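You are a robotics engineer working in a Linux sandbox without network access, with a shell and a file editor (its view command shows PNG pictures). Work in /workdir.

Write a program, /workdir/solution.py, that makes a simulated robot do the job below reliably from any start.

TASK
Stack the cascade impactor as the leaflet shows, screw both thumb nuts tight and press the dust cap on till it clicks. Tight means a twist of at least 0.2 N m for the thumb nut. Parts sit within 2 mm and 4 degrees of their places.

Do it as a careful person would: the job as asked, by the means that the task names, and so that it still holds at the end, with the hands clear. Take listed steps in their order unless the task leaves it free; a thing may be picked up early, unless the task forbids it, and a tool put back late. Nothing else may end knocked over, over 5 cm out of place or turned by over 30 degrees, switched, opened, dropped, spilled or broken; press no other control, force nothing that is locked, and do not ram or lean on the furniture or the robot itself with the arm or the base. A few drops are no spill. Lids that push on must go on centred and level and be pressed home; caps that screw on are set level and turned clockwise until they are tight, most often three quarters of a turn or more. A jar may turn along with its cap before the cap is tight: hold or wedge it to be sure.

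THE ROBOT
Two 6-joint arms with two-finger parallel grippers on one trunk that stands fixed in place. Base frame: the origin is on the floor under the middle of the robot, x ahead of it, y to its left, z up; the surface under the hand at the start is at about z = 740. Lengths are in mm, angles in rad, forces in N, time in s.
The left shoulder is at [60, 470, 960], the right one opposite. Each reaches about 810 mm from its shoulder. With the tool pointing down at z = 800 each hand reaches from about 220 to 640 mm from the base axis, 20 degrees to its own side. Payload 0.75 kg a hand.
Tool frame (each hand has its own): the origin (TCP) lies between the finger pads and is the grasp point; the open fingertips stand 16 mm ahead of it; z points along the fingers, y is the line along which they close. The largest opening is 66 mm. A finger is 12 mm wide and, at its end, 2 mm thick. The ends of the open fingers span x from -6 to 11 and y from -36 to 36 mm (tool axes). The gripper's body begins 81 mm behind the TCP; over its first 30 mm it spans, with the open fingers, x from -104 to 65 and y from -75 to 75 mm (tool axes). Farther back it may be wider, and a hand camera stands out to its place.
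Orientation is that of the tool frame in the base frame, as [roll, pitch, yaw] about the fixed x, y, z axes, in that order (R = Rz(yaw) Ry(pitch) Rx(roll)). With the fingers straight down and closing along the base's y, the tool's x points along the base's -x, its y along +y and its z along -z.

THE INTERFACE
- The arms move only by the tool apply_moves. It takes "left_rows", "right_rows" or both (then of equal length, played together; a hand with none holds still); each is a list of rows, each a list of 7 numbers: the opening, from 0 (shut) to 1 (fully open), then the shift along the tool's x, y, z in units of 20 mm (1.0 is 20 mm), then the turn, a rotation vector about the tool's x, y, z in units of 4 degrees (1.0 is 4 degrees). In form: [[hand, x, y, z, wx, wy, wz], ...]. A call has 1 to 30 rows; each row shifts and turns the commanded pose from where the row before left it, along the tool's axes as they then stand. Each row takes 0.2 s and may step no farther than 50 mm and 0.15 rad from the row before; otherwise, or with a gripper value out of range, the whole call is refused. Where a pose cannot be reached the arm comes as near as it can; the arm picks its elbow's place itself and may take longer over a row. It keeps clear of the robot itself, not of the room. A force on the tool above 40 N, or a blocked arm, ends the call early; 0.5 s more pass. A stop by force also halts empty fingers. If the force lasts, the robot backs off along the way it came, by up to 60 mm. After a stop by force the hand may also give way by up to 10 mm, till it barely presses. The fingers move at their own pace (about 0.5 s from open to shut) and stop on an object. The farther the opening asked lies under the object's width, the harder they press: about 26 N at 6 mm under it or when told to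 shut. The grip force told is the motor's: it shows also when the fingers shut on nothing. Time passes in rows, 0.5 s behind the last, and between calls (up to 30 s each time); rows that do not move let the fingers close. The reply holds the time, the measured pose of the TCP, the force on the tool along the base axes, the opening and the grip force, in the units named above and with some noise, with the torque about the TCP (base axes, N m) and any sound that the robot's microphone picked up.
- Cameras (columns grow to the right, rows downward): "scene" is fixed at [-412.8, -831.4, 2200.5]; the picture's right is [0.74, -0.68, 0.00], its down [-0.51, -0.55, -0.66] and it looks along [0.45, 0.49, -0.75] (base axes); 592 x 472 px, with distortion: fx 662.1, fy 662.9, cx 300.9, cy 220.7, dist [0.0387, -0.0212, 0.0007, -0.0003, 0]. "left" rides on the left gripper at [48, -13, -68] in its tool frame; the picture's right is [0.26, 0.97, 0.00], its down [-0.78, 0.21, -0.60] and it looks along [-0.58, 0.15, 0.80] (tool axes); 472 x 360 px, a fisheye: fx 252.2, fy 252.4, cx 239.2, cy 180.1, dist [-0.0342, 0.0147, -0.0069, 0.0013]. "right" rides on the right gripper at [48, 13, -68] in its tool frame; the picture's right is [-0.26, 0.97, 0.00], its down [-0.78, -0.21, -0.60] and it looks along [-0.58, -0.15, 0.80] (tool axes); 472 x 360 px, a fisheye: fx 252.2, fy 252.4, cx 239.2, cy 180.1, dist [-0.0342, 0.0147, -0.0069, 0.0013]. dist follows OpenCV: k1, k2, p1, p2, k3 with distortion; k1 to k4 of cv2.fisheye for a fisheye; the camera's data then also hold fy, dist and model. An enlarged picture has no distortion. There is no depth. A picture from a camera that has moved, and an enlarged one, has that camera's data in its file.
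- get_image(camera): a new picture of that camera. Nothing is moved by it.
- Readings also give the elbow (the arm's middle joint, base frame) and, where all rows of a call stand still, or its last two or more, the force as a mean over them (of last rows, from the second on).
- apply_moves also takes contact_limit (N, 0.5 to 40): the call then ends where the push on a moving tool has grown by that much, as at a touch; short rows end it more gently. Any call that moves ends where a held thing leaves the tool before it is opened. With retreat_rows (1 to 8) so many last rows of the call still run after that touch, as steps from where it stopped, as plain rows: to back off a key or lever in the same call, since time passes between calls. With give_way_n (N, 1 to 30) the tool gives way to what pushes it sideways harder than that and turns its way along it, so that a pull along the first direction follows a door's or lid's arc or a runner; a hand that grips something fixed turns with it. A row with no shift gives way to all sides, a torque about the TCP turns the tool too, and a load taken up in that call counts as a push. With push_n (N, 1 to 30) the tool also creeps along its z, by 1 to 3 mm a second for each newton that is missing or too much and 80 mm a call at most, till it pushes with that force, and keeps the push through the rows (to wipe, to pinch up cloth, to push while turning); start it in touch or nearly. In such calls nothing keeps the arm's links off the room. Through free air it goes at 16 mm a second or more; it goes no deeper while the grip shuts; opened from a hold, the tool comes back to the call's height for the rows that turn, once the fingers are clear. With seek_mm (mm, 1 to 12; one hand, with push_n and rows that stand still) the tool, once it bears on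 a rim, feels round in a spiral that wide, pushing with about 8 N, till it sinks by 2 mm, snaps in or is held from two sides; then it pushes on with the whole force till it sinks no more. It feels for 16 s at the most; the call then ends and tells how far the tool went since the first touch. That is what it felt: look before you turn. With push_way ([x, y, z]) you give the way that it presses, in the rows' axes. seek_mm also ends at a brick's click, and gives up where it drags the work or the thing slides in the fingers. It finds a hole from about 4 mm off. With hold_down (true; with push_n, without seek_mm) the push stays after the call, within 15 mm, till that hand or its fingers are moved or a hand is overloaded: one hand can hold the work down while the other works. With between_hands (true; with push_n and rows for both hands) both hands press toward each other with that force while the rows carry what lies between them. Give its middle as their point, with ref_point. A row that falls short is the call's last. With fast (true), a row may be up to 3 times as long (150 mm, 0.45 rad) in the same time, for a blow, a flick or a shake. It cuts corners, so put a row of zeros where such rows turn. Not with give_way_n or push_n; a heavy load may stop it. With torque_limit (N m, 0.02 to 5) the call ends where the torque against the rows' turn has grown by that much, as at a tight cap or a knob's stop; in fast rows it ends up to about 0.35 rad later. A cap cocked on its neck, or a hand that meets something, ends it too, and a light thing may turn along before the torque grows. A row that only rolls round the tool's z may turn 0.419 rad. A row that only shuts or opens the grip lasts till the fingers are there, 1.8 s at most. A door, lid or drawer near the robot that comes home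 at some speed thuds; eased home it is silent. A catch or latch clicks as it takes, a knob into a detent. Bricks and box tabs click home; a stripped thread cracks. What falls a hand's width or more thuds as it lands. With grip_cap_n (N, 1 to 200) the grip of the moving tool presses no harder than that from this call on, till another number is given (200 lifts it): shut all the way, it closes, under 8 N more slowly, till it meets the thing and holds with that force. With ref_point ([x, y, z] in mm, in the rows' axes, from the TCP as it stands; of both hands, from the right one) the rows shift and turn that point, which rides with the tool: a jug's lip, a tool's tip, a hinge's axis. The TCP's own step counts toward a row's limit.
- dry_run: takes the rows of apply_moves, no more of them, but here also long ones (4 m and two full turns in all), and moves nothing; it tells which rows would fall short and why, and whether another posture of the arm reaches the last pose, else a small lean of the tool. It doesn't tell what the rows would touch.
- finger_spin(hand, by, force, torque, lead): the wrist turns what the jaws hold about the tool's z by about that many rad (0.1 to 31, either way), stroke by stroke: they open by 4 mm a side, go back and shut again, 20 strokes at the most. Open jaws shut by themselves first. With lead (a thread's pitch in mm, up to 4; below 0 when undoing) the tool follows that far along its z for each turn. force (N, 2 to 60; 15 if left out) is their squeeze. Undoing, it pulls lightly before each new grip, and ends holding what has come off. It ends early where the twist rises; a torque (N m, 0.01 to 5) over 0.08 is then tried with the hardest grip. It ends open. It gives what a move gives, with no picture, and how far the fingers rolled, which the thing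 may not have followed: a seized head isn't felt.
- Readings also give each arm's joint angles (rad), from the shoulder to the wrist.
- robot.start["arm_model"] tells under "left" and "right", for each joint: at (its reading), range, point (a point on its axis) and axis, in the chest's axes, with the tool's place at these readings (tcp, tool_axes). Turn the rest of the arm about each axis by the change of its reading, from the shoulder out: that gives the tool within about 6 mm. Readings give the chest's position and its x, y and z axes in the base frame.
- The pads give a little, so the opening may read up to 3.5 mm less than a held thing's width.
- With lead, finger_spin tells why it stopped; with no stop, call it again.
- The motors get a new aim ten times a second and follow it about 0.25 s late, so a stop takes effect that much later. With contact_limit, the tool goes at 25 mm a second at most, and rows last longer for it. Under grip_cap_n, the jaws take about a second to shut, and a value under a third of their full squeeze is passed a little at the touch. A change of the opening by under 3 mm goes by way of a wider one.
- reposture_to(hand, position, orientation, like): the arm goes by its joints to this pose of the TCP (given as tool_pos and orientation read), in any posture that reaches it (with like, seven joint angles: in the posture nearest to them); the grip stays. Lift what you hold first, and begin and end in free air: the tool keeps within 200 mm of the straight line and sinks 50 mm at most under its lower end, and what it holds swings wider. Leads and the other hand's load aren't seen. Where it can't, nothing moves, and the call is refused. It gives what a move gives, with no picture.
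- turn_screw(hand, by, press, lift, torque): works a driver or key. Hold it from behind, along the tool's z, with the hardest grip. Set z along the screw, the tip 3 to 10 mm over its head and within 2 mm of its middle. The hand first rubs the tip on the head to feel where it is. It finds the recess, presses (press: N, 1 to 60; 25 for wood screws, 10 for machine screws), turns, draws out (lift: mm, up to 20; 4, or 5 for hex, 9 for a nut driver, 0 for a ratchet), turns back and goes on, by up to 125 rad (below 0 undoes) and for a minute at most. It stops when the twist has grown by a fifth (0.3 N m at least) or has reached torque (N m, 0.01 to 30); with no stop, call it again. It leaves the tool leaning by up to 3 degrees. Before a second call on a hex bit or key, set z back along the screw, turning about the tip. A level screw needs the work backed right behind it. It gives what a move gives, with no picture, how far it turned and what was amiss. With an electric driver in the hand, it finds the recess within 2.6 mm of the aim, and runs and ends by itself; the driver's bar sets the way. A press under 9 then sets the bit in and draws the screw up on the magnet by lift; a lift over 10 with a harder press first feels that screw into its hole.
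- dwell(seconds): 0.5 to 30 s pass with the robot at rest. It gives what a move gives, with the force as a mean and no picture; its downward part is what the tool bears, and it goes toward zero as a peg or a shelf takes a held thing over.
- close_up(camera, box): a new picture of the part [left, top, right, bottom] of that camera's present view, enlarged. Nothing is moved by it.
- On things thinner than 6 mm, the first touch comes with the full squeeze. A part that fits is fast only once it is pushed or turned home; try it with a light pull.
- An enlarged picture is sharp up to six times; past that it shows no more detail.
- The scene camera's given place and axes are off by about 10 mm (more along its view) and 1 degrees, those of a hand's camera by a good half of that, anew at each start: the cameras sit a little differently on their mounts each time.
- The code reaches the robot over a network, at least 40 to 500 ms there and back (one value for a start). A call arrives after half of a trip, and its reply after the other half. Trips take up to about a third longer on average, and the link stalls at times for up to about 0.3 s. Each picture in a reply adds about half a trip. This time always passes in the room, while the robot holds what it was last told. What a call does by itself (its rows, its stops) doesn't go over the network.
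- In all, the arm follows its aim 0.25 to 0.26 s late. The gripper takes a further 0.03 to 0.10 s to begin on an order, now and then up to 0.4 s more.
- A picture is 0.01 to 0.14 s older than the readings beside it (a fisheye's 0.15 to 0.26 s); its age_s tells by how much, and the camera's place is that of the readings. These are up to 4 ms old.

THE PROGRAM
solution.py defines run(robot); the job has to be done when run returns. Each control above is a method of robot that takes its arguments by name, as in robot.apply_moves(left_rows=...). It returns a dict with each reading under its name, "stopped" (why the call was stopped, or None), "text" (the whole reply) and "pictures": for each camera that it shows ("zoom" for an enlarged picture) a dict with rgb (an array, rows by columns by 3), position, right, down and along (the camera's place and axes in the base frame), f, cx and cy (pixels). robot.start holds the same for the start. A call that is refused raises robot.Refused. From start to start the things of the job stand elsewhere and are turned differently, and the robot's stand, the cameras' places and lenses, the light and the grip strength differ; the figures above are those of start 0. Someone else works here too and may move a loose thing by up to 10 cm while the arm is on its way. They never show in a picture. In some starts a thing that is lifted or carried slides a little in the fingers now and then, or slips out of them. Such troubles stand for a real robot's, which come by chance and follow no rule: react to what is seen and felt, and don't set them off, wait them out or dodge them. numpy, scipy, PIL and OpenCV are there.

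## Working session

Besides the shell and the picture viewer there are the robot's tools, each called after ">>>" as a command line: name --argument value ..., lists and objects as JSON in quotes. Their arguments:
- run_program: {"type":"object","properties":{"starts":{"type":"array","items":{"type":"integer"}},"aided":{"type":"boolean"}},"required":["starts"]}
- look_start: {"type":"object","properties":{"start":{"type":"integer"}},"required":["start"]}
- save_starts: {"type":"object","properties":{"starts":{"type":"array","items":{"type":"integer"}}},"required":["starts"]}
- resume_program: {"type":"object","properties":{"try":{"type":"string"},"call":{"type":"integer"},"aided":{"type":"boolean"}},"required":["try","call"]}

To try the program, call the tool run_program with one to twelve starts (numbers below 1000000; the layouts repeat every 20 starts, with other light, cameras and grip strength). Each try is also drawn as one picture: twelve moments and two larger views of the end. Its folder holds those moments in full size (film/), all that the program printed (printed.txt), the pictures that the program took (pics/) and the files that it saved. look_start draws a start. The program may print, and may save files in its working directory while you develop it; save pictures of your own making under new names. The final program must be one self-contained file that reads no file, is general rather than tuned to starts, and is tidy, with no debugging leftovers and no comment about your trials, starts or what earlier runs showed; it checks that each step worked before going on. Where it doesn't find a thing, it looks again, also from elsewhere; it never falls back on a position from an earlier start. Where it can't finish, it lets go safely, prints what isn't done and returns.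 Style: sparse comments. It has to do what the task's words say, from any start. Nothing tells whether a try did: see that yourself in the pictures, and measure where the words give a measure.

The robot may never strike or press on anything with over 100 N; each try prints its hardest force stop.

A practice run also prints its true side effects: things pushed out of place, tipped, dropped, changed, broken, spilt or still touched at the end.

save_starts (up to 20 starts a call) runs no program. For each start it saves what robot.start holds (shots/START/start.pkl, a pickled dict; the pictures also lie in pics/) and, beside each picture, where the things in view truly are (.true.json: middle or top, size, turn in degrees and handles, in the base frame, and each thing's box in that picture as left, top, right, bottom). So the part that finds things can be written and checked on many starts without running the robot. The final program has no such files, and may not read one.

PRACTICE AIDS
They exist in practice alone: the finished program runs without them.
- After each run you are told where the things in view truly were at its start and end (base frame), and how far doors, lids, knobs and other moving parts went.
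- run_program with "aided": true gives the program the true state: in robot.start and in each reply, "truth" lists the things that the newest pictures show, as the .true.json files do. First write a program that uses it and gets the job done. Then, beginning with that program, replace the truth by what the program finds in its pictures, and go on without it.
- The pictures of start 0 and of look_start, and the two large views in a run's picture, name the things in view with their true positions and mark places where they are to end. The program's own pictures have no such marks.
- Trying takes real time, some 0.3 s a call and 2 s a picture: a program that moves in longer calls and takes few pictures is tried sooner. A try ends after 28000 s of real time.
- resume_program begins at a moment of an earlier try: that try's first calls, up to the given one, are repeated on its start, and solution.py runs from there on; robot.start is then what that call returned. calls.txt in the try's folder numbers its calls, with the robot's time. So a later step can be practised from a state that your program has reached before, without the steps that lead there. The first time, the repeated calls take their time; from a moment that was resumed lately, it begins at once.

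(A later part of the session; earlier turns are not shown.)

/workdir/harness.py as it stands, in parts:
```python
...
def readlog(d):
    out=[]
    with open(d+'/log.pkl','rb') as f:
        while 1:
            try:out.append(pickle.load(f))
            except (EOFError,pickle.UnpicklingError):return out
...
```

```bash
cd /workdir && export OMP_NUM_THREADS=1 && cat tmp/bw.py tmp/bw2.py; sed -n 160,200p src/d_shapes.py; for d in runs/027_start* runs/029_start*; do echo $d; grep " bow " $d/out.txt | cut -c1-150; done
```

```text
import glob,re,sys,numpy as np
for d in sorted(x for a in sys.argv[1:] for x in glob.glob(f'runs/{a}*')):
    o=[];bad=0
    for l in open(d+'/out.txt'):
        w=l.split()
        v=[np.array(x.split(),float) for x in re.findall(r'\[([-0-9. e+]*)\]',l)]
        if w[1]=='bow':o.append(f'{w[0]}:B{max(np.linalg.norm(x) for x in v):.1f}')
        if w[1]=='draw':o.append(f'{"L" if "left" in l else "R"}{v[0][1]:.0f}')
        if w[1]=='drawn':o.append(str(v[0][:2]))
        if w[1]=='screw':o.append('|screw|')
        if w[1]=='seat' and abs(v[1]).max()>3:bad+=1
    print(d[5:],'tilted',bad,*o)
import sys;sys.path[:0]=['/workdir/src','/workdir']
from harness import *
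import numpy as np
for d,a,b in (('025_start13',587,824),('025_start28',336,566),('025_start37',597,895),('026_start3010',677,952),('025_start13',367,579)):
    L=readlog('runs/'+d);o=[l.split() for l in open(f'runs/{d}/out.txt')];S=[]
    ns=[(int(w[0]),w[1]) for w in o if w[1] in('nut','wring','seat','==') and a<=int(w[0])<=b]+[(b,'end')]
    for n,tag in ns:
        tr=L[n]['r'].get('truth',[]);base=[t for t in tr if 'base' in t['name']]
        R=[t['centre'][:2] for t in tr if t['name'] in('jet stage','collection plate') and 815<t['centre'][2]<875]
        if base and R:S.append((tag,np.mean(R,0)-base[0]['centre'][:2],np.array(base[0]['centre'][:2])))
    u=S[-1][1]/np.linalg.norm(S[-1][1])
    print(d,u.round(1),' '.join(('' if t=='nut' else t[0].upper())+f'{v@u:.1f}' for t,v,_ in S))
    print('   base',' '.join(f'{(p-S[0][2])@u:.0f}' for t,v,p in S))
def unhidden(solids, P, eye):
    reach = np.linalg.norm(eye - P, axis=1)
    D = (eye - P) / reach[:, None]
    return ~np.any([s.hides(P, D, reach) for s in solids], 0)


def ring(h, marks=()):
    return [Turned([*UNDERSIDE, (24.5, SPIGOT), (25, SPIGOT + 0.5), (25, h - 0.5),
                    (24.5, h), (22.2, h), (21, h - 1.2), (21, h - 5.5), (0, h - 5.5)],
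                   [(24.9, h - 0.4, 1), (24.9, SPIGOT + 0.4, 0.7), (22.2, h, 0.5), (21, h - 1.2, 0.5),
                    (21, h - 5.5, 0.3), (19.6, 0, 0.7), *[(r, h - 5.5, 1) for r in marks]], beneath=UNDER_CIRCLES)]


SPIGOT, CUP_TOP, TUBE_TOP = 5.0, 40.0, 201.0
UNDERSIDE = [(0, 0), (19.5, 0), (20.5, 1), (20.5, SPIGOT)]
UNDER_CIRCLES = [(17, 0, 1.5), (20.6, SPIGOT - 0.1, 0.3)]
ROD_OFFSET, ROD_SHOULDER, ROD_TOP = 48.0, 169.0, 189.0
RODS = [Turned([(0, 14), (6.5, 14), (6.5, ROD_SHOULDER), (3.9, ROD_SHOULDER), (3.9, ROD_TOP - 1), (3, ROD_TOP),
                (0, ROD_TOP)], [(6.5, 14, 1), (6.5, ROD_SHOULDER, 1), (3.3, ROD_TOP, 1)], (s * ROD_OFFSET, 0))
        for s in (-1, 1)]
SLAB = Slab(139.8, 89.8, 13.6)
SHAPES = {
    'filter': ring(16, [18]),
    'plate': ring(16, [13.5]),
    'stage': ring(19),
    'cone': [Turned([*UNDERSIDE, (25, SPIGOT), (25, 14.2), (19, 17.5), (13, 20.7), (7, 24), (7, 54), (6, 55), (0, 55)],
                    [(25, SPIGOT, 0.7), (25, 14.2, 1), (6.7, 54.3, 1)], beneath=UNDER_CIRCLES)],
    'nut': [Turned([(4.3, 0), (7.9, 0), (7.9, 5.8), (13.4, 5.8), (13.4, 14.2), (12.6, 15), (4.3, 15)],
                   [(12.8, 14.96, 1), (4.3, 15, 1.5), (13.4, 6.1, 0.7), (8, 5.7, 0.5), (7.9, 0, 1), (4.8, 0, 2.5)])],
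    'cap': [Turned([(0, 11), (7.2, 11), (7.2, 0), (10, 0), (10, 13.8), (8.8, 15), (0, 15)],
                   [(7.1, 10.9, 1), (7.4, 0, 1), (10, 0, 1), (9.8, 14.2, 0.7), (9.2, 15.1, 0.4)])],
    'yoke': [Bar(124, 26, 9, [(-ROD_OFFSET, 5.5), (0, 8.7), (ROD_OFFSET, 5.5)])],
    'base': [SLAB,
             Turned([(0, 13), (25, 13), (25, CUP_TOP - 0.5), (24.5, CUP_TOP), (22.2, CUP_TOP), (21, CUP_TOP - 1.2),
                     (21, CUP_TOP - 5.5), (0, CUP_TOP - 5.5)],
                    [(25, 14, 1), (24.9, CUP_TOP - 0.4, 1), (21.3, CUP_TOP - 1, 0.3)]), *RODS],
}
runs/027_start40
655 bow [0.6 0.8] [0.8 1. ] [0.7 1. ] [0.4 0.7] [0.1 0.4] [0.  0.1] [-0.1  0.1] [-0.2  0.4]
681 bow [-0.6  0.3] [-0.7  0.3] [-0.9  0.1] [-1.1 -0.1] [-1.3 -0.4] [-1.4 -0.7] [-1.4 -0.7] [-1.3 -0.2]
708 bow [-0.6  0.3] [-0.7  0.3] [-0.9  0.2] [-1.1  0.1] [-1.3  0. ] [-1.3  0. ] [-1.1  0.2] [-1.   0.4]
933 bow [-0.5  0.3] [-0.7  0.2] [-0.8  0.1] [-0.8 -0. ] [-0.8  0.1] [-0.7  0.1] [-0.6 -0.1] [-0.4  0.2]
1071 bow [-0.3 -0.6] [-0.5 -0.7] [-0.6 -0.9] [-0.6 -0.8] [-0.6 -0.8] [-0.6 -0.7] [-0.5 -0.7] [-0.4 -0.5]
runs/027_start41
518 bow [0.4 0.6] [0.6 0.6] [0.8 0.5] [0.8 0.4] [0.7 0.4] [0.5 0.5] [0.5 0.3] [0.4 0.1]
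723 bow [0.8 0.8] [1.2 0.8] [1.4 0.8] [1.5 0.8] [1.4 0.9] [1.2 1.1] [1.  0.8] [0.9 0.5]
746 bow [0.8 0.8] [0.9 1.1] [1.1 1.3] [1.1 1.5] [0.9 1.5] [0.8 1.5] [0.8 1.3] [0.9 1.3]
771 bow [0.7 0.6] [0.8 0.9] [1.  1.1] [1.1 1.3] [1.1 1.3] [0.9 1.2] [0.8 1.1] [0.9 1.1]
889 bow [0.7 0.9] [0.8 1.3] [0.8 1.5] [0.7 1.7] [0.7 1.8] [0.6 1.7] [0.5 1.4] [0.5 1.3]
912 bow [0.8 0.5] [1.  0.7] [1.1 0.8] [1.1 1. ] [1.  1.1] [0.8 1.2] [0.8 1.1] [0.8 1. ]
937 bow [0.6 0.6] [0.8 0.8] [0.9 1. ] [0.9 1.2] [0.8 1.2] [0.7 1.2] [0.7 1.2] [0.7 1.1]
runs/027_start42
518 bow [-0.6 -0.6] [-0.9 -0.8] [-1.2 -1. ] [-1.6 -1.1] [-1.9 -1.1] [-2.  -1.2] [-1.7 -1.2] [-1.2 -1.1]
542 bow [-0.5 -0.5] [-0.5 -0.6] [-0.3 -0.6] [ 0.2 -0.2] [ 0.5 -0.1] [0.8 0.3] [0.9 0.4] [1.  0.4]
738 bow [-0.1 -1.1] [ 0.1 -1.3] [ 0.3 -1.3] [ 0.7 -1. ] [ 0.9 -1. ] [ 1.1 -0.6] [ 1.3 -0.5] [ 1.2 -0.5]
764 bow [-0.1 -1. ] [-0.  -1.2] [ 0.1 -1.2] [ 0.6 -0.8] [ 0.8 -0.6] [ 1. -0.] [ 1.3 -0.1] [ 1.1 -0.3]
788 bow [-0.3 -0.9] [-0.3 -0.9] [-0.3 -0.7] [-0.3 -0.2] [-0.5  0.2] [-0.7  0.7] [-0.8  0.8] [-0.7  0.3]
902 bow [-0.4 -0.8] [-0.5 -0.7] [-0.4 -0.5] [-0.3 -0.1] [-0.3  0.2] [-0.5  0.5] [-0.7  0.6] [-0.7  0.5]
runs/027_start44
587 bow [ 0.7 -0.5] [ 0.9 -0.6] [ 0.9 -0.5] [ 0.7 -0.3] [0.5 0.1] [0.2 0.4] [-1.1 -0.1] [-0.4  0.5]
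889 bow [ 0.7 -0.7] [ 0.7 -0.7] [ 0.7 -0.6] [ 0.5 -0.3] [ 0.3 -0. ] [0.1 0.1] [-0.3  0.5] [-0.3  0.4]
1012 bow [ 0.7 -0.7] [ 0.7 -0.7] [ 0.7 -0.7] [ 0.5 -0.4] [ 0.3 -0.2] [-0. -0.] [-0.3  0.1] [-0.4 -0.1]
runs/027_start45
624 bow [1.2 0.2] [1.4 0.1] [1.6 0. ] [ 1.6 -0.2] [ 1.5 -0.4] [ 1.2 -0.6] [ 0.9 -0.5] [ 0.7 -0.5]
651 bow [-0.7 -0.7] [-0.9 -0.9] [-1.1 -0.8] [-1.1 -0.8] [-1.2 -0.6] [-1.3 -0.5] [-1.4 -0.4] [-1.1 -0.2]
677 bow [-0.3 -0.4] [ 0.  -0.4] [ 0.2 -0.1] [ 0.4 -0. ] [0.4 0.1] [0.5 0.1] [0.4 0. ] [ 0.4 -0.2]
930 bow [-0.6 -0.3] [-0.6 -0.3] [-0.5 -0.1] [-0.3 -0. ] [-0.3  0.1] [-0.2  0.1] [-0.3 -0.2] [ 0.  -0.9]
1086 bow [-0.5 -0.2] [-0.6 -0.2] [-0.6 -0. ] [-0.4  0. ] [-0.5  0.2] [-0.5  0.1] [-0.6 -0.2] [-0.4 -0.7]
runs/027_start46
653 bow [-0.2  0.3] [-0.3  0.2] [-0.2  0.1] [-0.2 -0.1] [ 0.  -0.1] [0.  0.1] [0.1 0.5] [0.2 0.4]
954 bow [-0.3 -0.9] [-0.4 -1.2] [-0.4 -1.4] [-0.4 -1.9] [-0.3 -2. ] [-0.3 -1.9] [-0.3 -1.6] [-0.  -1.4]
979 bow [-0.5 -0.5] [-0.5 -0.9] [-0.3 -1. ] [-0.2 -1.2] [-0.  -1.3] [-0.2 -1.3] [-0.2 -1.1] [-0.1 -0.9]
1006 bow [-0.4 -0.6] [-0.5 -0.9] [-0.4 -0.9] [-0.5 -0.8] [-0.5 -0.5] [-0.5 -0.3] [-0.4 -0.3] [-0.  -0.2]
1207 bow [-0.5 -0.6] [-0.5 -0.8] [-0.4 -0.9] [-0.5 -0.9] [-0.7 -0.8] [-0.7 -0.6] [-0.6 -0.4] [-0.5 -0.1]
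runs/027_start47
450 bow [0. 0.] [-0.1  0.1] [-0.2  0.2] [-0.1  0.4] [-0.2  0.4] [-0.4  0.3] [-0.5  0.3] [-0.5  0.4]
653 bow [ 0.2 -0.6] [ 0.1 -0.8] [ 0.  -0.9] [-0. -1.] [-0.1 -1. ] [-0.3 -0.9] [-0.3 -0.8] [-0.4 -0.7]
821 bow [ 0.3 -1.1] [ 0.2 -1.5] [ 0.1 -1.7] [ 0.2 -1.8] [ 0.  -1.7] [-0.2 -1.6] [-0.4 -1.2] [-0.4 -0.8]
845 bow [ 0.3 -0.7] [ 0.2 -1. ] [ 0.1 -1.2] [ 0.1 -1.4] [-0.1 -1.2] [-0.2 -1.2] [-0.4 -0.8] [-0.5 -0.6]
871 bow [-0.1 -0.4] [-0.2 -0.6] [-0.3 -0.7] [-0.4 -0.8] [-0.5 -0.7] [-0.6 -0.7] [-0.6 -0.4] [-0.6 -0.2]
runs/027_start50
595 bow [ 1.  -0.4] [ 1.4 -0.4] [ 1.6 -0.2] [1.6 0.1] [1.4 0.4] [1.1 0.2] [0.9 0.1] [0.7 0.2]
619 bow [-0.1  0.8] [-0.1  0.8] [-0.1  0.9] [-0.3  0.9] [-0.5  1. ] [-0.7  0.8] [-0.9  0.6] [-1.   0.5]
839 bow [0.1 0.9] [0.1 0.9] [-0.   0.9] [-0.3  1. ] [-0.4  1. ] [-0.5  0.8] [-0.5  0.6] [-0.7  0.5]
946 bow [0.3 0.7] [0.3 0.7] [0.3 0.7] [0.  0.7] [-0.2  0.7] [-0.3  0.4] [-0.4  0.2] [-0.5  0. ]
runs/027_start53
runs/027_start55
496 bow [ 0.3 -0.4] [ 0.5 -0.4] [ 0.4 -0.3] [ 0.2 -0.2] [ 0.1 -0.3] [ 0.  -0.6] [-0.3 -0.7] [-0.5 -0.5]
725 bow [ 0.2 -0.7] [ 0.3 -0.6] [ 0.2 -0.4] [ 0.2 -0.3] [ 0.2 -0.3] [ 0.3 -0.8] [ 0.2 -0.7] [ 0. -0.]
852 bow [ 0.1 -0.4] [ 0.2 -0.3] [ 0.2 -0.2] [ 0.1 -0. ] [ 0.1 -0.1] [ 0.3 -0.6] [ 0.2 -0.4] [0.1 0.2]
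runs/027_start58
567 bow [ 0. -1.] [ 0.1 -1.2] [ 0.2 -1.3] [ 0.2 -1. ] [ 0.1 -1. ] [-0.  -1.1] [-0.  -1.2] [ 0.1 -1.3]
593 bow [ 0.1 -0.7] [-0.  -0.8] [ 0.  -0.8] [ 0.  -0.4] [ 0.  -0.3] [-0.  -0.4] [ 0.1 -0.5] [ 0.1 -0.3]
901 bow [ 0.5 -0.2] [ 0.5 -0.2] [ 0.6 -0.2] [0.6 0. ] [ 0.5 -0. ] [ 0.4 -0.2] [ 0.3 -0.3] [ 0.3 -0.4]
1045 bow [0.9 0.1] [ 1.2 -0.2] [ 1.5 -0.2] [ 1.5 -0.1] [ 1.3 -0.2] [ 1.  -0.1] [ 0.8 -0.4] [ 0.5 -0.7]
1073 bow [ 0.5 -0.3] [ 0.7 -0.5] [ 1.  -0.6] [ 1.  -0.5] [ 0.8 -0.5] [ 0.7 -0.5] [ 0.6 -0.8] [ 0.5 -1. ]
runs/027_start59
548 bow [ 0.1 -0.9] [ 0.4 -1.4] [ 0.4 -1.6] [ 0.3 -1.7] [ 0.1 -1.8] [-0.2 -1.8] [-0.5 -1.6] [-0.6 -1.3]
574 bow [-0.  -0.8] [-0.  -0.7] [-0.1 -0.5] [-0.4 -0.2] [-0.7 -0. ] [-1.   0.1] [-1.2  0.4] [-1.1  0.7]
600 bow [ 0.  -0.7] [-0.  -0.7] [ 0.2 -0.7] [ 0.4 -0.5] [ 0.7 -0.7] [ 1.  -0.8] [ 1.  -0.8] [ 0.8 -0.4]
820 bow [ 0.2 -0.7] [ 0.2 -0.7] [ 0.2 -0.7] [ 0.2 -0.4] [ 0.1 -0.3] [-0.1  0.1] [-0.2  0.5] [-0.5  0.6]
953 bow [-0.2  1. ] [-0.3  1.3] [-0.5  1.6] [-0.6  1.7] [-0.6  1.8] [-0.6  1.5] [-0.6  1.2] [-0.6  0.8]
980 bow [0.3 0.5] [0.3 0.6] [0.3 0.7] [0.2 0.8] [0.2 0.9] [0.1 0.7] [0.1 0.6] [-0.1  0.5]
runs/029_start68
870 bow [-1.9  1.1] [-0.9  1.8] [-0.9  2.1] [-0.6  2.4] [-0.5  2.4] [-0.5  2.2] [-0.6  1.8] [-0.5  1.3]
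897 bow [-0.2  1.1] [0.  1.6] [0.  1.8] [-0.1  1.7] [-0.1  1.5] [-0.2  1. ] [-0.4  0.6] [-0.4 -0.1]
923 bow [-0.8  0.2] [-1.2 -0.2] [-1.4 -0.3] [-1.5 -0.4] [-1.6 -0.7] [-1.6 -1. ] [-1.5 -1.2] [-1.4 -1.1]
950 bow [-0.8  0.2] [-1.1  0.1] [-1.2  0.1] [-1.   0.3] [-0.9  0.5] [-0.8  0.8] [-0.7  0.8] [-0.4  0.8]
1187 bow [0.1 0.8] [0.2 1. ] [0.3 1.3] [0.1 1.5] [-0.   1.6] [-0.1  1.4] [0.1 1.1] [0.2 0.7]
1215 bow [0.1 0.6] [-0.   0.9] [-0.2  1. ] [-0.4  1.1] [-0.8  1.1] [-0.8  0.9] [-0.7  0.7] [-0.5  0.3]
1239 bow [0.  0.5] [-0.2  0.6] [-0.5  0.7] [-0.8  0.7] [-1.   0.5] [-1.1  0.4] [-1.   0.2] [-0.7 -0.1]
1372 bow [0.1 0.7] [-0.1  0.8] [-0.4  0.9] [-0.8  0.8] [-0.9  0.8] [-1.   0.6] [-1.   0.5] [-0.8  0.1]
1397 bow [-0.2  0.7] [-0.4  0.8] [-0.5  0.9] [-0.7  0.9] [-1.1  0.9] [-1.2  0.7] [-1.1  0.5] [-0.8  0.2]
1423 bow [0.  0.7] [-0.1  0.8] [-0.4  0.8] [-0.8  0.8] [-1.   0.7] [-1.   0.6] [-0.9  0.5] [-0.7  0.1]
runs/029_start71
555 bow [-0.1  0.7] [0.  0.6] [0.2 0.2] [ 0.2 -0.1] [ 0.3 -0.9] [ 0.3 -1. ] [ 0.2 -0.9] [-0.2 -0.5]
775 bow [-0.2  1.1] [-0.   1.1] [0.  0.9] [0.  0.2] [ 0.  -0.2] [-0.  -0.4] [-0.  -0.4] [-0.2 -0.2]
860 bow [0.3 1.2] [0.6 1.4] [0.5 1. ] [0.5 0.3] [ 0.3 -0. ] [ 0.2 -0.3] [ 0.  -0.4] [-0.1 -0.4]
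884 bow [0.5 0.6] [0.7 0.8] [0.7 0.9] [0.6 0.9] [0.6 0.8] [0.2 0.6] [0.  0.6] [-0.2  0.5]
runs/029_start73
476 bow [0.3 0.3] [0.2 0.4] [0.1 0.6] [0.  0.6] [-0.2  0.5] [-0.4  0.1] [-0.4  0.2] [-0.4  0.3]
729 bow [-0.6 -1. ] [-0.7 -1.5] [-0.9 -1.7] [-1.  -2.1] [-1.2 -2.1] [-1.3 -2.1] [-1.1 -1.7] [-0.6 -1.1]
754 bow [-0.7 -0.8] [-0.9 -1. ] [-1.1 -1.1] [-1.4 -1.6] [-1.6 -1.9] [-1.6 -1.9] [-1.4 -1.6] [-0.8 -1. ]
781 bow [-0.8 -0.7] [-1.  -0.8] [-1.4 -0.7] [-1.8 -0.9] [-2.1 -1. ] [-2.5 -0.8] [-2.  -0.8] [-1.4 -0.8]
806 bow [-0.9 -0.8] [-1.1 -0.8] [-1.7 -0.6] [-2.1 -0.7] [-2.3 -0.6] [-2.5 -0.6] [-2.1 -0.6] [-1.4 -0.4]
833 bow [-1.1 -0.8] [-1.5 -1. ] [-2.1 -0.7] [-2.4 -0.5] [-2.5 -0.3] [-2.5 -0.4] [-2.3 -0.5] [-1.5 -0.4]
858 bow [-1.  -0.8] [-1.4 -0.9] [-1.8 -0.8] [-2.  -0.9] [-2.1 -0.9] [-1.9 -0.9] [-1.6 -0.9] [-0.9 -0.5]
884 bow [-0.8 -0.8] [-1. -1.] [-1.4 -0.8] [-1.5 -0.8] [-1.5 -0.8] [-1.4 -0.9] [-1.2 -0.9] [-0.9 -0.5]
993 bow [-0.8 -0.9] [-0.9 -1.1] [-1.3 -0.9] [-1.5 -1. ] [-1.5 -0.9] [-1.5 -1. ] [-1.3 -0.8] [-0.8 -0.6]
1018 bow [-0.6 -0.8] [-0.8 -1. ] [-1.2 -0.7] [-1.3 -0.7] [-1.5 -0.7] [-1.4 -0.7] [-1.3 -0.7] [-0.9 -0.6]
1045 bow [-0.7 -0.8] [-0.9 -1. ] [-1.1 -0.8] [-1.3 -0.8] [-1.4 -0.7] [-1.3 -0.8] [-1.2 -0.8] [-0.8 -0.6]
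1070 bow [-0.7 -0.8] [-0.8 -1. ] [-1.1 -0.8] [-1.3 -0.8] [-1.4 -0.8] [-1.4 -0.9] [-1.2 -0.8] [-0.9 -0.6]
1095 bow [-0.7 -0.9] [-0.8 -1. ] [-1.  -0.8] [-1.2 -0.7] [-1.2 -0.6] [-1.1 -0.6] [-1.  -0.8] [-0.7 -0.6]
1120 bow [-0.7 -0.9] [-0.8 -0.9] [-1.1 -0.7] [-1.3 -0.7] [-1.4 -0.6] [-1.3 -0.7] [-1.2 -0.8] [-0.9 -0.6]
1147 bow [-0.7 -0.8] [-1. -1.] [-1.2 -0.7] [-1.3 -0.7] [-1.3 -0.6] [-1.2 -0.7] [-1.1 -0.6] [-0.8 -0.5]
runs/029_start74
487 bow [ 0.9 -0.7] [ 1.1 -0.9] [ 1.5 -1. ] [ 1.7 -1.2] [ 1.7 -1.1] [ 1.3 -1.2] [ 1.2 -1.1] [ 0.9 -0.9]
513 bow [ 0.7 -0.3] [ 0.9 -0.4] [ 1.1 -0.4] [ 1.2 -0.4] [ 1.  -0.4] [ 0.8 -0.5] [ 0.7 -0.6] [ 0.7 -0.6]
540 bow [ 0.4 -0.1] [ 0.5 -0. ] [ 0.7 -0. ] [ 0.7 -0.1] [ 0.6 -0.1] [ 0.4 -0.3] [ 0.4 -0.4] [ 0.4 -0.4]
802 bow [ 0.5 -0. ] [ 0.5 -0.2] [ 0.6 -0.3] [ 0.5 -0.4] [ 0.3 -0.5] [ 0.  -0.7] [-0.2 -0.9] [-0.1 -0.7]
924 bow [0.9 0.2] [0.9 0.2] [1.  0.2] [1.1 0.1] [0.7 0.1] [ 0.5 -0.1] [ 0.3 -0.3] [ 0.3 -0.4]
```

```bash
cd /workdir && export OMP_NUM_THREADS=1 && awk '$1>=725 && $1<=925' runs/029_start73/out.txt | grep " bow \| draw\| wring\| screw" | cut -c1-160; cat > tmp/lg3.py <<'E'
import sys;sys.path[:0]=['/workdir']
from harness import *
import numpy as np
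d,a,b,side=sys.argv[1:5]
last=None
for x in readlog('runs/'+d)[int(a):int(b)]:
    r=x['r'];tr=r.get('truth',[]);base=[t for t in tr if 'base' in t['name']]
    if not base or x['name']!='apply_moves':continue
    R=sorted([t['centre'] for t in tr if t['name'] in('jet stage','collection plate','filter holder','inlet cone','yoke bar') and t['centre'][2]>775],key=lambda c:c[2])
    o=(np.array(R)-base[0]['centre'])[:,:2].astype(int)
    print(x['n'],base[0]['centre'],base[0]['turn'] if 'turn' in base[0] else base[0].get('yaw'),''.join(f'{v:2d}' for v in o[:,0]),'|',''.join(f'{v:2d}' for v in o[:,1]),r.get(side+'_tool_pos'),r.get(side+'_ft_force'),r.get(side+'_finger_gap'),r.get(side+'_finger_force'))
E
python tmp/lg3.py 029_start73 729 885 left | awk '$(NF-1)<60'
```

```text
729 bow [-0.6 -1. ] [-0.7 -1.5] [-0.9 -1.7] [-1.  -2.1] [-1.2 -2.1] [-1.3 -2.1] [-1.1 -1.7] [-0.6 -1.1]
729 draw collection plate left [ 0.7 75. ]
741 drawn [-0.8 -2.9  0.4] 49.0
754 bow [-0.7 -0.8] [-0.9 -1. ] [-1.1 -1.1] [-1.4 -1.6] [-1.6 -1.9] [-1.6 -1.9] [-1.4 -1.6] [-0.8 -1. ]
754 draw yellow stage left [ 0.7 75. ]
768 drawn [-1.  -2.8  0.2] 49.0
781 bow [-0.8 -0.7] [-1.  -0.8] [-1.4 -0.7] [-1.8 -0.9] [-2.1 -1. ] [-2.5 -0.8] [-2.  -0.8] [-1.4 -0.8]
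781 draw yellow stage left [ 0.4 75. ]
793 drawn [-1.6 -1.7 -0. ] 48.7
806 bow [-0.9 -0.8] [-1.1 -0.8] [-1.7 -0.6] [-2.1 -0.7] [-2.3 -0.6] [-2.5 -0.6] [-2.1 -0.6] [-1.4 -0.4]
806 draw yellow stage left [ 0.3 75. ]
820 drawn [-1.5 -1.5  0. ] 48.7
833 bow [-1.1 -0.8] [-1.5 -1. ] [-2.1 -0.7] [-2.4 -0.5] [-2.5 -0.3] [-2.5 -0.4] [-2.3 -0.5] [-1.5 -0.4]
833 draw collection plate left [ 0.3 75. ]
845 drawn [-1.4 -1.2 -0.3] 49.3
858 bow [-1.  -0.8] [-1.4 -0.9] [-1.8 -0.8] [-2.  -0.9] [-2.1 -0.9] [-1.9 -0.9] [-1.6 -0.9] [-0.9 -0.5]
858 draw collection plate left [ 0.7 75. ]
871 drawn [-1.3 -2.1 -0.1] 49.6
884 bow [-0.8 -0.8] [-1. -1.] [-1.4 -0.8] [-1.5 -0.8] [-1.5 -0.8] [-1.4 -0.9] [-1.2 -0.9] [-0.9 -0.5]
884 screw left [  10. -330. -480.]
909 wring [ 2.  2. 15. 25. 32. 44.]
920 wring [ 5.  3. 15. 24. 33. 45.]
732 [440.0, 108.0, 834.0] -99.0  0-1-1-1-1-1-1-1-1-1 0 |  0-1-1-1-2-2-2-1-1 0 0 [386.2, 176.5, 889.2] [-2.0, 2.7, 1.6] 56.0 0.0
733 [440.0, 108.0, 834.0] -99.0  0-1-1-1-1-1-1-1-1-1 0 |  0-1-1-1-2-2-2-1-1 0 0 [372.0, 106.9, 855.8] [0.2, -1.8, -1.4] 56.0 0.0
735 [440.0, 108.0, 834.0] -99.0  0-1-1-1-1-1-1-1-1-1 0 |  0-1-1-1-2-2-2-1-1 0 0 [407.7, 107.0, 855.3] [-0.4, 1.1, -0.5] 56.0 0.2
736 [440.0, 108.0, 834.0] -99.0  0-1-1-1-1-1-1-1-1-1 0 |  0-1-1-1-2-2-2-1-1 0 0 [436.9, 106.9, 854.0] [-1.1, -1.1, -1.1] 55.7 0.0
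737 [440.0, 108.0, 834.0] -99.0  0-1-1-1-1-1-1-1-1-1 0 |  0-1-1-1-2-2-2-1-1 0 0 [436.5, 107.0, 855.6] [0.8, -1.0, -1.7] 56.0 0.0
738 [440.0, 108.0, 834.0] -99.0  0-1-1-1-1-1-1-1-1-1 0 |  0-1-1-1-2-2-2-2-1-1 0 [436.6, 107.1, 855.9] [1.7, -1.2, -1.0] 49.0 12.3
739 [440.0, 108.0, 834.0] -99.0  0-1-1-1-1-1-1-1-1-1 0 |  0-1-1-1-2-2-2-2-1-1 0 [436.4, 107.3, 856.0] [2.5, -3.6, -0.5] 49.0 12.0
740 [440.0, 108.0, 834.0] -99.0 -1-1-1-1-1-1-2-1-1-1-1 |  0-1-1-1-1-2-2-2-1-1 0 [436.3, 107.4, 856.0] [3.3, -2.7, 1.4] 49.0 12.3
741 [440.0, 108.0, 835.0] -99.0 -1-1-1-1-1-2-2-1-1-1-1 |  0 0-1-1-1-2-2-1-1-1 0 [436.1, 107.6, 856.0] [2.4, -2.3, 0.0] 49.0 11.6
742 [440.0, 108.0, 834.0] -99.0 -1-1-1-1-1-2-2-1-1-1-1 |  0 0-1-1-1-1-2-1-1-1 0 [435.5, 108.3, 857.3] [-1.6, 2.0, 0.5] 51.0 0.6
743 [440.0, 108.0, 834.0] -99.0 -1-1-1-1-1-2-2-1-1-1-1 |  0 0-1-1-1-1-2-1-1-1 0 [436.6, 109.9, 857.0] [0.3, 1.2, -0.7] 54.9 0.0
744 [440.0, 108.0, 834.0] -99.0 -1-1-1-1-1-2-2-2-1-1-1 |  0 0-1-1-1-1-2-1-1 0 0 [378.1, 109.7, 857.6] [-0.3, -0.1, 0.1] 54.9 0.0
757 [440.0, 108.0, 834.0] -99.0 -1-1-1-1-1-2-2-2-1-1-1 |  0 0-1-1-1-1-2-1-1 0 0 [375.0, 107.2, 923.4] [-1.5, 4.2, 2.1] 56.0 0.1
758 [440.0, 108.0, 834.0] -99.0 -1-1-1-1-1-2-2-2-1-1-1 |  0 0-1-1-1-1-2-1-1 0 0 [374.1, 107.4, 867.3] [1.5, -2.8, -1.2] 56.0 0.1
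760 [440.0, 108.0, 834.0] -99.0 -1-1-1-1-1-2-2-2-1-1-1 |  0 0-1-1-1-1-2-1-1 0 0 [407.7, 108.9, 866.8] [-0.7, 0.1, -0.5] 56.0 0.0
761 [440.0, 108.0, 834.0] -99.0 -1-1-1-1-1-2-2-2-1-1-1 |  0 0-1-1-1-1-2-1-1 0 0 [408.4, 107.0, 868.6] [-0.3, 0.1, -0.5] 56.0 0.0
762 [440.0, 108.0, 834.0] -99.0 -1-1-1-1-1-2-2-2-1-1-1 |  0 0-1-1-1-1-2-1-1 0 0 [407.0, 106.6, 869.0] [0.7, -0.6, 0.2] 56.0 0.0
763 [440.0, 108.0, 834.0] -99.0 -1-1-1-1-1-2-2-2-1-1-1 |  0 0-1-1-1-1-2-1-1 0 0 [434.9, 108.8, 866.0] [-0.3, 1.2, -0.7] 56.0 0.1
764 [440.0, 108.0, 834.0] -99.0 -1-1-1-1-1-2-2-2-1-1-1 |  0 0-1-1-1-1-2-1-1 0 0 [435.1, 108.6, 866.4] [-2.0, 2.4, 0.3] 56.0 0.1
765 [440.0, 108.0, 834.0] -99.0 -1-1-1-1-2-2-2-2-1-1-1 |  0 0-1-1-1-1-1-1-1 0 0 [435.1, 107.8, 866.5] [-0.7, -0.1, -0.5] 49.0 8.7
766 [440.0, 108.0, 834.0] -99.0 -1-1-1-1-2-2-2-2-1-1-1 |  0 0-1-1-1-1-1-1-1 0 0 [435.2, 107.8, 866.5] [-1.1, -2.8, 0.0] 49.0 8.9
767 [440.0, 108.0, 834.0] -99.0 -1-1-1-1-2-2-2-2-1-1-1 |  0 0-1-1-1-1-1-1-1 0 0 [435.2, 107.8, 866.5] [-0.3, -2.9, 0.5] 49.0 8.2
768 [440.0, 108.0, 834.0] -99.0 -1-1-1-1-2-2-2-2-1-1-1 |  0 0 0-1-1-1-1-1-1 0 0 [435.3, 107.9, 866.6] [-0.5, -1.0, -0.4] 49.0 8.6
769 [440.0, 108.0, 834.0] -99.0 -1-1-1-1-2-2-2-2-2-1-1 |  0 0 0-1-1-1-1-1-1 0 0 [436.4, 109.1, 866.9] [0.5, 0.0, 0.0] 51.2 0.9
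770 [440.0, 108.0, 834.0] -99.0 -1-1-1-1-2-2-2-2-2-1-1 |  0 0 0-1-1-1-1-1-1 0 0 [437.9, 110.4, 866.8] [0.8, -1.7, -1.6] 55.2 0.0
771 [439.0, 108.0, 834.0] -99.0  0 0 0-1-1-2-2-2-1-1 0 |  0 0 0 0-1 0 0 0 0 0 0 [379.7, 110.4, 866.6] [0.2, -2.2, -0.6] 55.2 0.1
784 [439.0, 108.0, 834.0] -99.0  0 0 0-1-1-2-2-2-1-1 0 |  0 0 0 0-1 0 0 0 0 0 0 [372.9, 108.2, 925.7] [-1.2, 2.6, 1.7] 56.0 0.0
785 [439.0, 108.0, 834.0] -99.0  0 0 0-1-1-2-2-2-1-1 0 |  0 0 0 0-1 0 0 0 0 0 0 [372.8, 108.1, 868.7] [0.3, -1.6, -0.8] 56.0 0.0
787 [439.0, 108.0, 834.0] -99.0  0 0 0-1-1-2-2-2-1-1 0 |  0 0 0 0-1 0 0 0 0 0 0 [405.6, 109.2, 866.6] [-0.9, -0.5, -1.6] 56.0 0.0
788 [439.0, 108.0, 834.0] -99.0  0 0 0-1-1-2-2-2-1-1 0 |  0 0 0 0-1 0 0 0 0 0 0 [434.6, 108.4, 865.1] [1.5, -1.8, -1.6] 56.0 0.1
789 [439.0, 108.0, 834.0] -99.0  0 0 0-1-1-2-2-2-1-1 0 |  0 0 0 0-1 0 0 0 0 0 0 [434.7, 109.0, 866.6] [1.1, -1.0, -1.4] 56.0 0.0
790 [439.0, 108.0, 834.0] -99.0  0 0 0-1-1-2-2-2-1-1 0 |  0 0 0 0-1 0 0 0 0 0 0 [434.7, 109.1, 866.6] [1.1, -1.3, -0.5] 48.7 7.9
791 [439.0, 108.0, 834.0] -99.0  0 0 0-1-1-2-2-2-1-1 0 |  0 0 0 0-1 0 0 0 0 0 0 [435.1, 108.9, 866.6] [-2.7, 0.1, -0.4] 48.7 8.1
792 [439.0, 108.0, 834.0] -99.0  0 0 0-1-1-2-2-2-1-1 0 |  0 0 0 0-1 0 0 0 0 0 0 [435.2, 109.0, 866.6] [1.0, -1.6, 0.2] 48.7 8.3
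793 [439.0, 108.0, 834.0] -99.0  0 0 0-1-1-2-2-2-1-1 0 |  0 0 0 0-1 0 0 0 0 0 0 [435.2, 109.0, 866.6] [-1.4, -0.9, -0.1] 48.7 8.4
794 [439.0, 108.0, 834.0] -99.0  0 0 0-1-1-2-2-2-1-1 0 |  0 0 0 0 0 0 0 0 0 0 0 [436.6, 109.9, 866.2] [0.2, -0.7, 0.0] 50.7 0.4
795 [439.0, 108.0, 834.0] -99.0  0 0 0-1-1-2-2-2-1-1 0 |  0 0 0 0 0 0 0 0 0 0 0 [437.2, 111.1, 866.9] [-0.2, 0.6, 0.6] 54.6 0.1
796 [439.0, 108.0, 834.0] -99.0  0 0-1-1-2-2-2-2-1-1 0 |  0 0 0 0 0 0 0 0 0 0 0 [378.6, 111.5, 866.2] [-0.2, 0.2, -1.4] 54.6 0.0
809 [439.0, 108.0, 834.0] -99.0  0 0-1-1-2-2-2-2-1-1 0 |  0 0 0 0 0 0 0 0 0 0 0 [373.6, 109.0, 925.1] [-1.3, 3.7, 0.9] 55.7 0.1
810 [439.0, 108.0, 834.0] -99.0  0 0-1-1-2-2-2-2-1-1 0 |  0 0 0 0 0 0 0 0 0 0 0 [373.2, 109.2, 867.4] [0.4, -2.5, -2.6] 55.7 0.1
812 [439.0, 108.0, 834.0] -99.0  0 0-1-1-2-2-2-2-1-1 0 |  0 0 0 0 0 0 0 0 0 0 0 [405.9, 110.7, 866.8] [-0.1, -1.6, -0.7] 55.7 0.0
813 [439.0, 108.0, 834.0] -99.0  0 0-1-1-2-2-2-2-1-1 0 |  0 0 0 0 0 0 0 0 0 0 0 [406.1, 110.5, 867.8] [0.4, 0.3, -0.3] 55.7 0.0
814 [439.0, 108.0, 834.0] -99.0  0 0-1-1-2-2-2-2-1-1 0 |  0 0 0 0 0 0 0 0 0 0 0 [406.1, 109.3, 868.6] [1.2, -1.5, -0.4] 55.7 0.0
815 [439.0, 108.0, 834.0] -99.0  0 0-1-1-2-2-2-2-1-1 0 |  0 0 0 0 0 0 0 0 0 0 0 [434.3, 109.4, 866.2] [-0.2, 0.6, 0.4] 55.7 0.1
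816 [439.0, 108.0, 834.0] -99.0  0 0-1-1-2-2-2-2-1-1 0 |  0 0 0 0 0 0 0 0 0 0 0 [434.3, 109.7, 866.3] [-0.6, -1.1, -1.0] 55.7 0.0
817 [439.0, 108.0, 834.0] -99.0  0 0-1-1-2-2-2-2-1-1 0 |  0 0 0 0 0 0 0 0 0 0 0 [434.2, 109.5, 866.4] [1.2, -1.3, -0.2] 48.7 8.7
818 [439.0, 108.0, 834.0] -99.0  0 0-1-1-2-2-2-2-1-1 0 |  0 0 0 0 0 0 0 0 0 0 0 [434.5, 109.3, 866.3] [-1.4, -1.4, 1.1] 48.7 8.7
819 [439.0, 108.0, 834.0] -99.0  0 0-1-1-2-2-2-2-1-1 0 |  0 0 0 0 0 0 0 0 0 0 0 [434.6, 109.4, 866.3] [-0.7, -0.3, 0.2] 48.7 9.3
820 [439.0, 108.0, 834.0] -99.0  0 0-1-1-2-2-2-2-1-1 0 |  0 0 0 0 0 0 0 0 0 0 0 [434.7, 109.4, 866.3] [-1.5, 0.9, 0.4] 48.7 8.5
821 [439.0, 108.0, 834.0] -99.0  0 0-1-1-2-2-2-2-1-1 0 |  0 0 0 0 0 0 0 0 0 0 0 [437.0, 110.6, 866.5] [0.1, -1.8, -0.3] 51.2 0.4
822 [439.0, 108.0, 834.0] -99.0  0 0-1-1-2-2-2-2-1-1 0 |  0 0 0 0 0 0 0 0 0 0 0 [437.2, 112.5, 865.7] [-1.3, 1.5, -1.1] 55.2 0.0
823 [439.0, 108.0, 834.0] -99.0  0-1-1-2-2-3-2-2-1-1 0 |  0 0 0 0 0 0 0 0 0 0 0 [378.7, 113.6, 864.7] [-0.4, -2.1, -1.0] 55.2 0.0
836 [439.0, 108.0, 834.0] -99.0  0-1-1-2-2-3-2-2-1-1 0 |  0 0 0 0 0 0 0 0 0 0 0 [387.0, 177.2, 890.2] [-1.3, 2.6, 2.2] 56.0 0.0
837 [439.0, 108.0, 834.0] -99.0  0-1-1-2-2-3-2-2-1-1 0 |  0 0 0 0 0 0 0 0 0 0 0 [373.2, 109.7, 855.4] [-0.9, 0.1, -0.7] 56.0 0.0
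839 [439.0, 108.0, 834.0] -99.0  0-1-1-2-2-3-2-2-1-1 0 |  0 0 0 0 0 0 0 0 0 0 0 [406.1, 109.3, 855.7] [-0.2, 1.6, 0.1] 56.0 0.0
840 [439.0, 108.0, 834.0] -99.0  0-1-1-2-2-3-2-2-1-1 0 |  0 0 0 0 0 0 0 0 0 0 0 [435.2, 109.5, 854.7] [1.0, -2.1, -1.4] 56.0 0.0
841 [439.0, 108.0, 834.0] -99.0  0-1-1-2-2-3-2-2-1-1 0 |  0 0 0 0 0 0 0 0 0 0 0 [435.0, 109.5, 856.0] [-0.2, -1.2, -0.5] 56.0 0.0
842 [439.0, 108.0, 834.0] -99.0  0-1-1-2-2-3-2-2-1-1 0 |  0 0 0 0 0 0 0 0 0 0 0 [434.9, 109.3, 855.9] [1.7, -0.8, 0.1] 49.3 12.6
843 [439.0, 108.0, 834.0] -99.0  0-1-1-1-2-2-2-2-1-1 0 |  0 0 0 0 0 0 0 0 0 0 0 [435.4, 108.9, 855.7] [-2.8, 2.4, 0.8] 49.3 12.8
844 [439.0, 108.0, 834.0] -99.0  0-1-1-1-2-2-2-1-1-1 0 |  0 0 0 0 0 0 0 0 0 0 0 [435.5, 108.9, 855.7] [-2.6, 0.7, 0.5] 49.3 12.5
845 [439.0, 108.0, 834.0] -99.0  0-1-1-1-2-2-2-1-1 0 0 |  0 0 0 0 0 0 0 0 0 0 0 [435.6, 108.8, 855.7] [-3.1, 1.6, 0.8] 49.3 12.4
846 [439.0, 108.0, 834.0] -99.0  0 0-1-1-2-2-1-1-1 0 0 | -1-1-1-1-1-1-1-1-1-1 0 [436.8, 108.8, 857.0] [-0.5, 1.3, 0.1] 50.7 0.5
847 [439.0, 108.0, 834.0] -99.0  0 0-1-1-2-2-1-1-1 0 0 | -1-1-1-1-1-1-1-1-1-1 0 [438.1, 109.7, 857.2] [-0.2, -0.7, -0.2] 54.9 0.0
848 [439.0, 108.0, 834.0] -99.0  0 0-1-1-2-2-1-1-1 0 0 | -1-1-1-1-1-1-1-1-1-1 0 [379.9, 109.5, 856.6] [0.5, -1.2, -1.7] 54.9 0.0
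861 [439.0, 108.0, 834.0] -99.0  0 0-1-1-2-2-1-1-1 0 0 | -1-1-1-1-1-1-1-1-1-1 0 [388.0, 177.3, 889.1] [-1.7, 2.8, 2.0] 55.7 0.0
862 [439.0, 108.0, 834.0] -99.0  0 0-1-1-2-2-1-1-1 0 0 | -1-1-1-1-1-1-1-1-1-1 0 [373.2, 108.3, 855.9] [-0.6, -1.6, -2.1] 55.7 0.0
864 [439.0, 108.0, 834.0] -99.0  0 0-1-1-2-2-1-1-1 0 0 | -1-1-1-1-1-1-1-1-1-1 0 [407.3, 107.6, 855.3] [0.0, -1.3, -0.6] 55.7 0.0
865 [439.0, 108.0, 834.0] -99.0  0 0-1-1-2-2-1-1-1 0 0 | -1-1-1-1-1-1-1-1-1-1 0 [407.3, 107.8, 856.7] [0.3, 0.2, -0.6] 55.7 0.0
866 [439.0, 108.0, 834.0] -99.0  0 0-1-1-2-2-1-1-1 0 0 | -1-1-1-1-1-1-1-1-1-1 0 [407.1, 108.2, 856.6] [-0.4, 0.8, -0.4] 55.7 0.0
867 [439.0, 108.0, 834.0] -99.0  0 0-1-1-2-2-1-1-1 0 0 | -1-1-1-1-1-1-1-1-1-1 0 [434.6, 108.9, 855.3] [-2.3, 2.3, 0.9] 55.7 0.0
868 [439.0, 108.0, 834.0] -99.0  0 0-1-1-2-2-2-1-1 0 0 | -1-1-1-1-1-1-1-1-1 0 0 [434.7, 108.4, 855.6] [0.2, 0.1, -0.1] 49.6 12.6
869 [439.0, 108.0, 834.0] -99.0  0 0-1-1-2-2-1-1-1 0 0 | -1-1-1-1-1-1-1-1-1 0 0 [434.8, 108.3, 855.5] [-2.2, 1.6, -0.1] 49.6 13.0
870 [439.0, 108.0, 834.0] -99.0  0 0-1-1-1-1-1-1-1 0 0 | -1-1-1-1-1-1-1-1-1-1 0 [435.0, 108.2, 855.5] [-2.7, 1.1, 0.0] 49.6 12.6
871 [439.0, 108.0, 834.0] -99.0  0 0 0-1-1-1-1-1-1 0 0 | -1-1-1-1-1-1-1-1-1-1 0 [435.4, 107.7, 855.2] [-3.5, 0.5, 0.6] 49.6 12.5
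872 [440.0, 107.0, 834.0] -98.0 -1-1-1-1-2-2-2-1-1-1 0 |  0-1-1-1-1-1-1 0 0 0 0 [436.6, 108.0, 855.8] [-0.8, 0.3, -1.1] 51.2 1.0
873 [440.0, 107.0, 834.0] -98.0 -1-1-1-1-2-2-2-1-1-1 0 |  0-1-1-1-1-1-1 0 0 0 0 [438.1, 109.3, 855.8] [-0.5, 1.9, 0.7] 55.2 0.0
874 [440.0, 107.0, 834.0] -98.0 -1-1-1-1-2-2-2-1-1-1 0 |  0-1-1-1-1-1-1 0 0 0 0 [380.8, 109.1, 855.8] [0.4, 0.9, -0.4] 55.2 0.0
```

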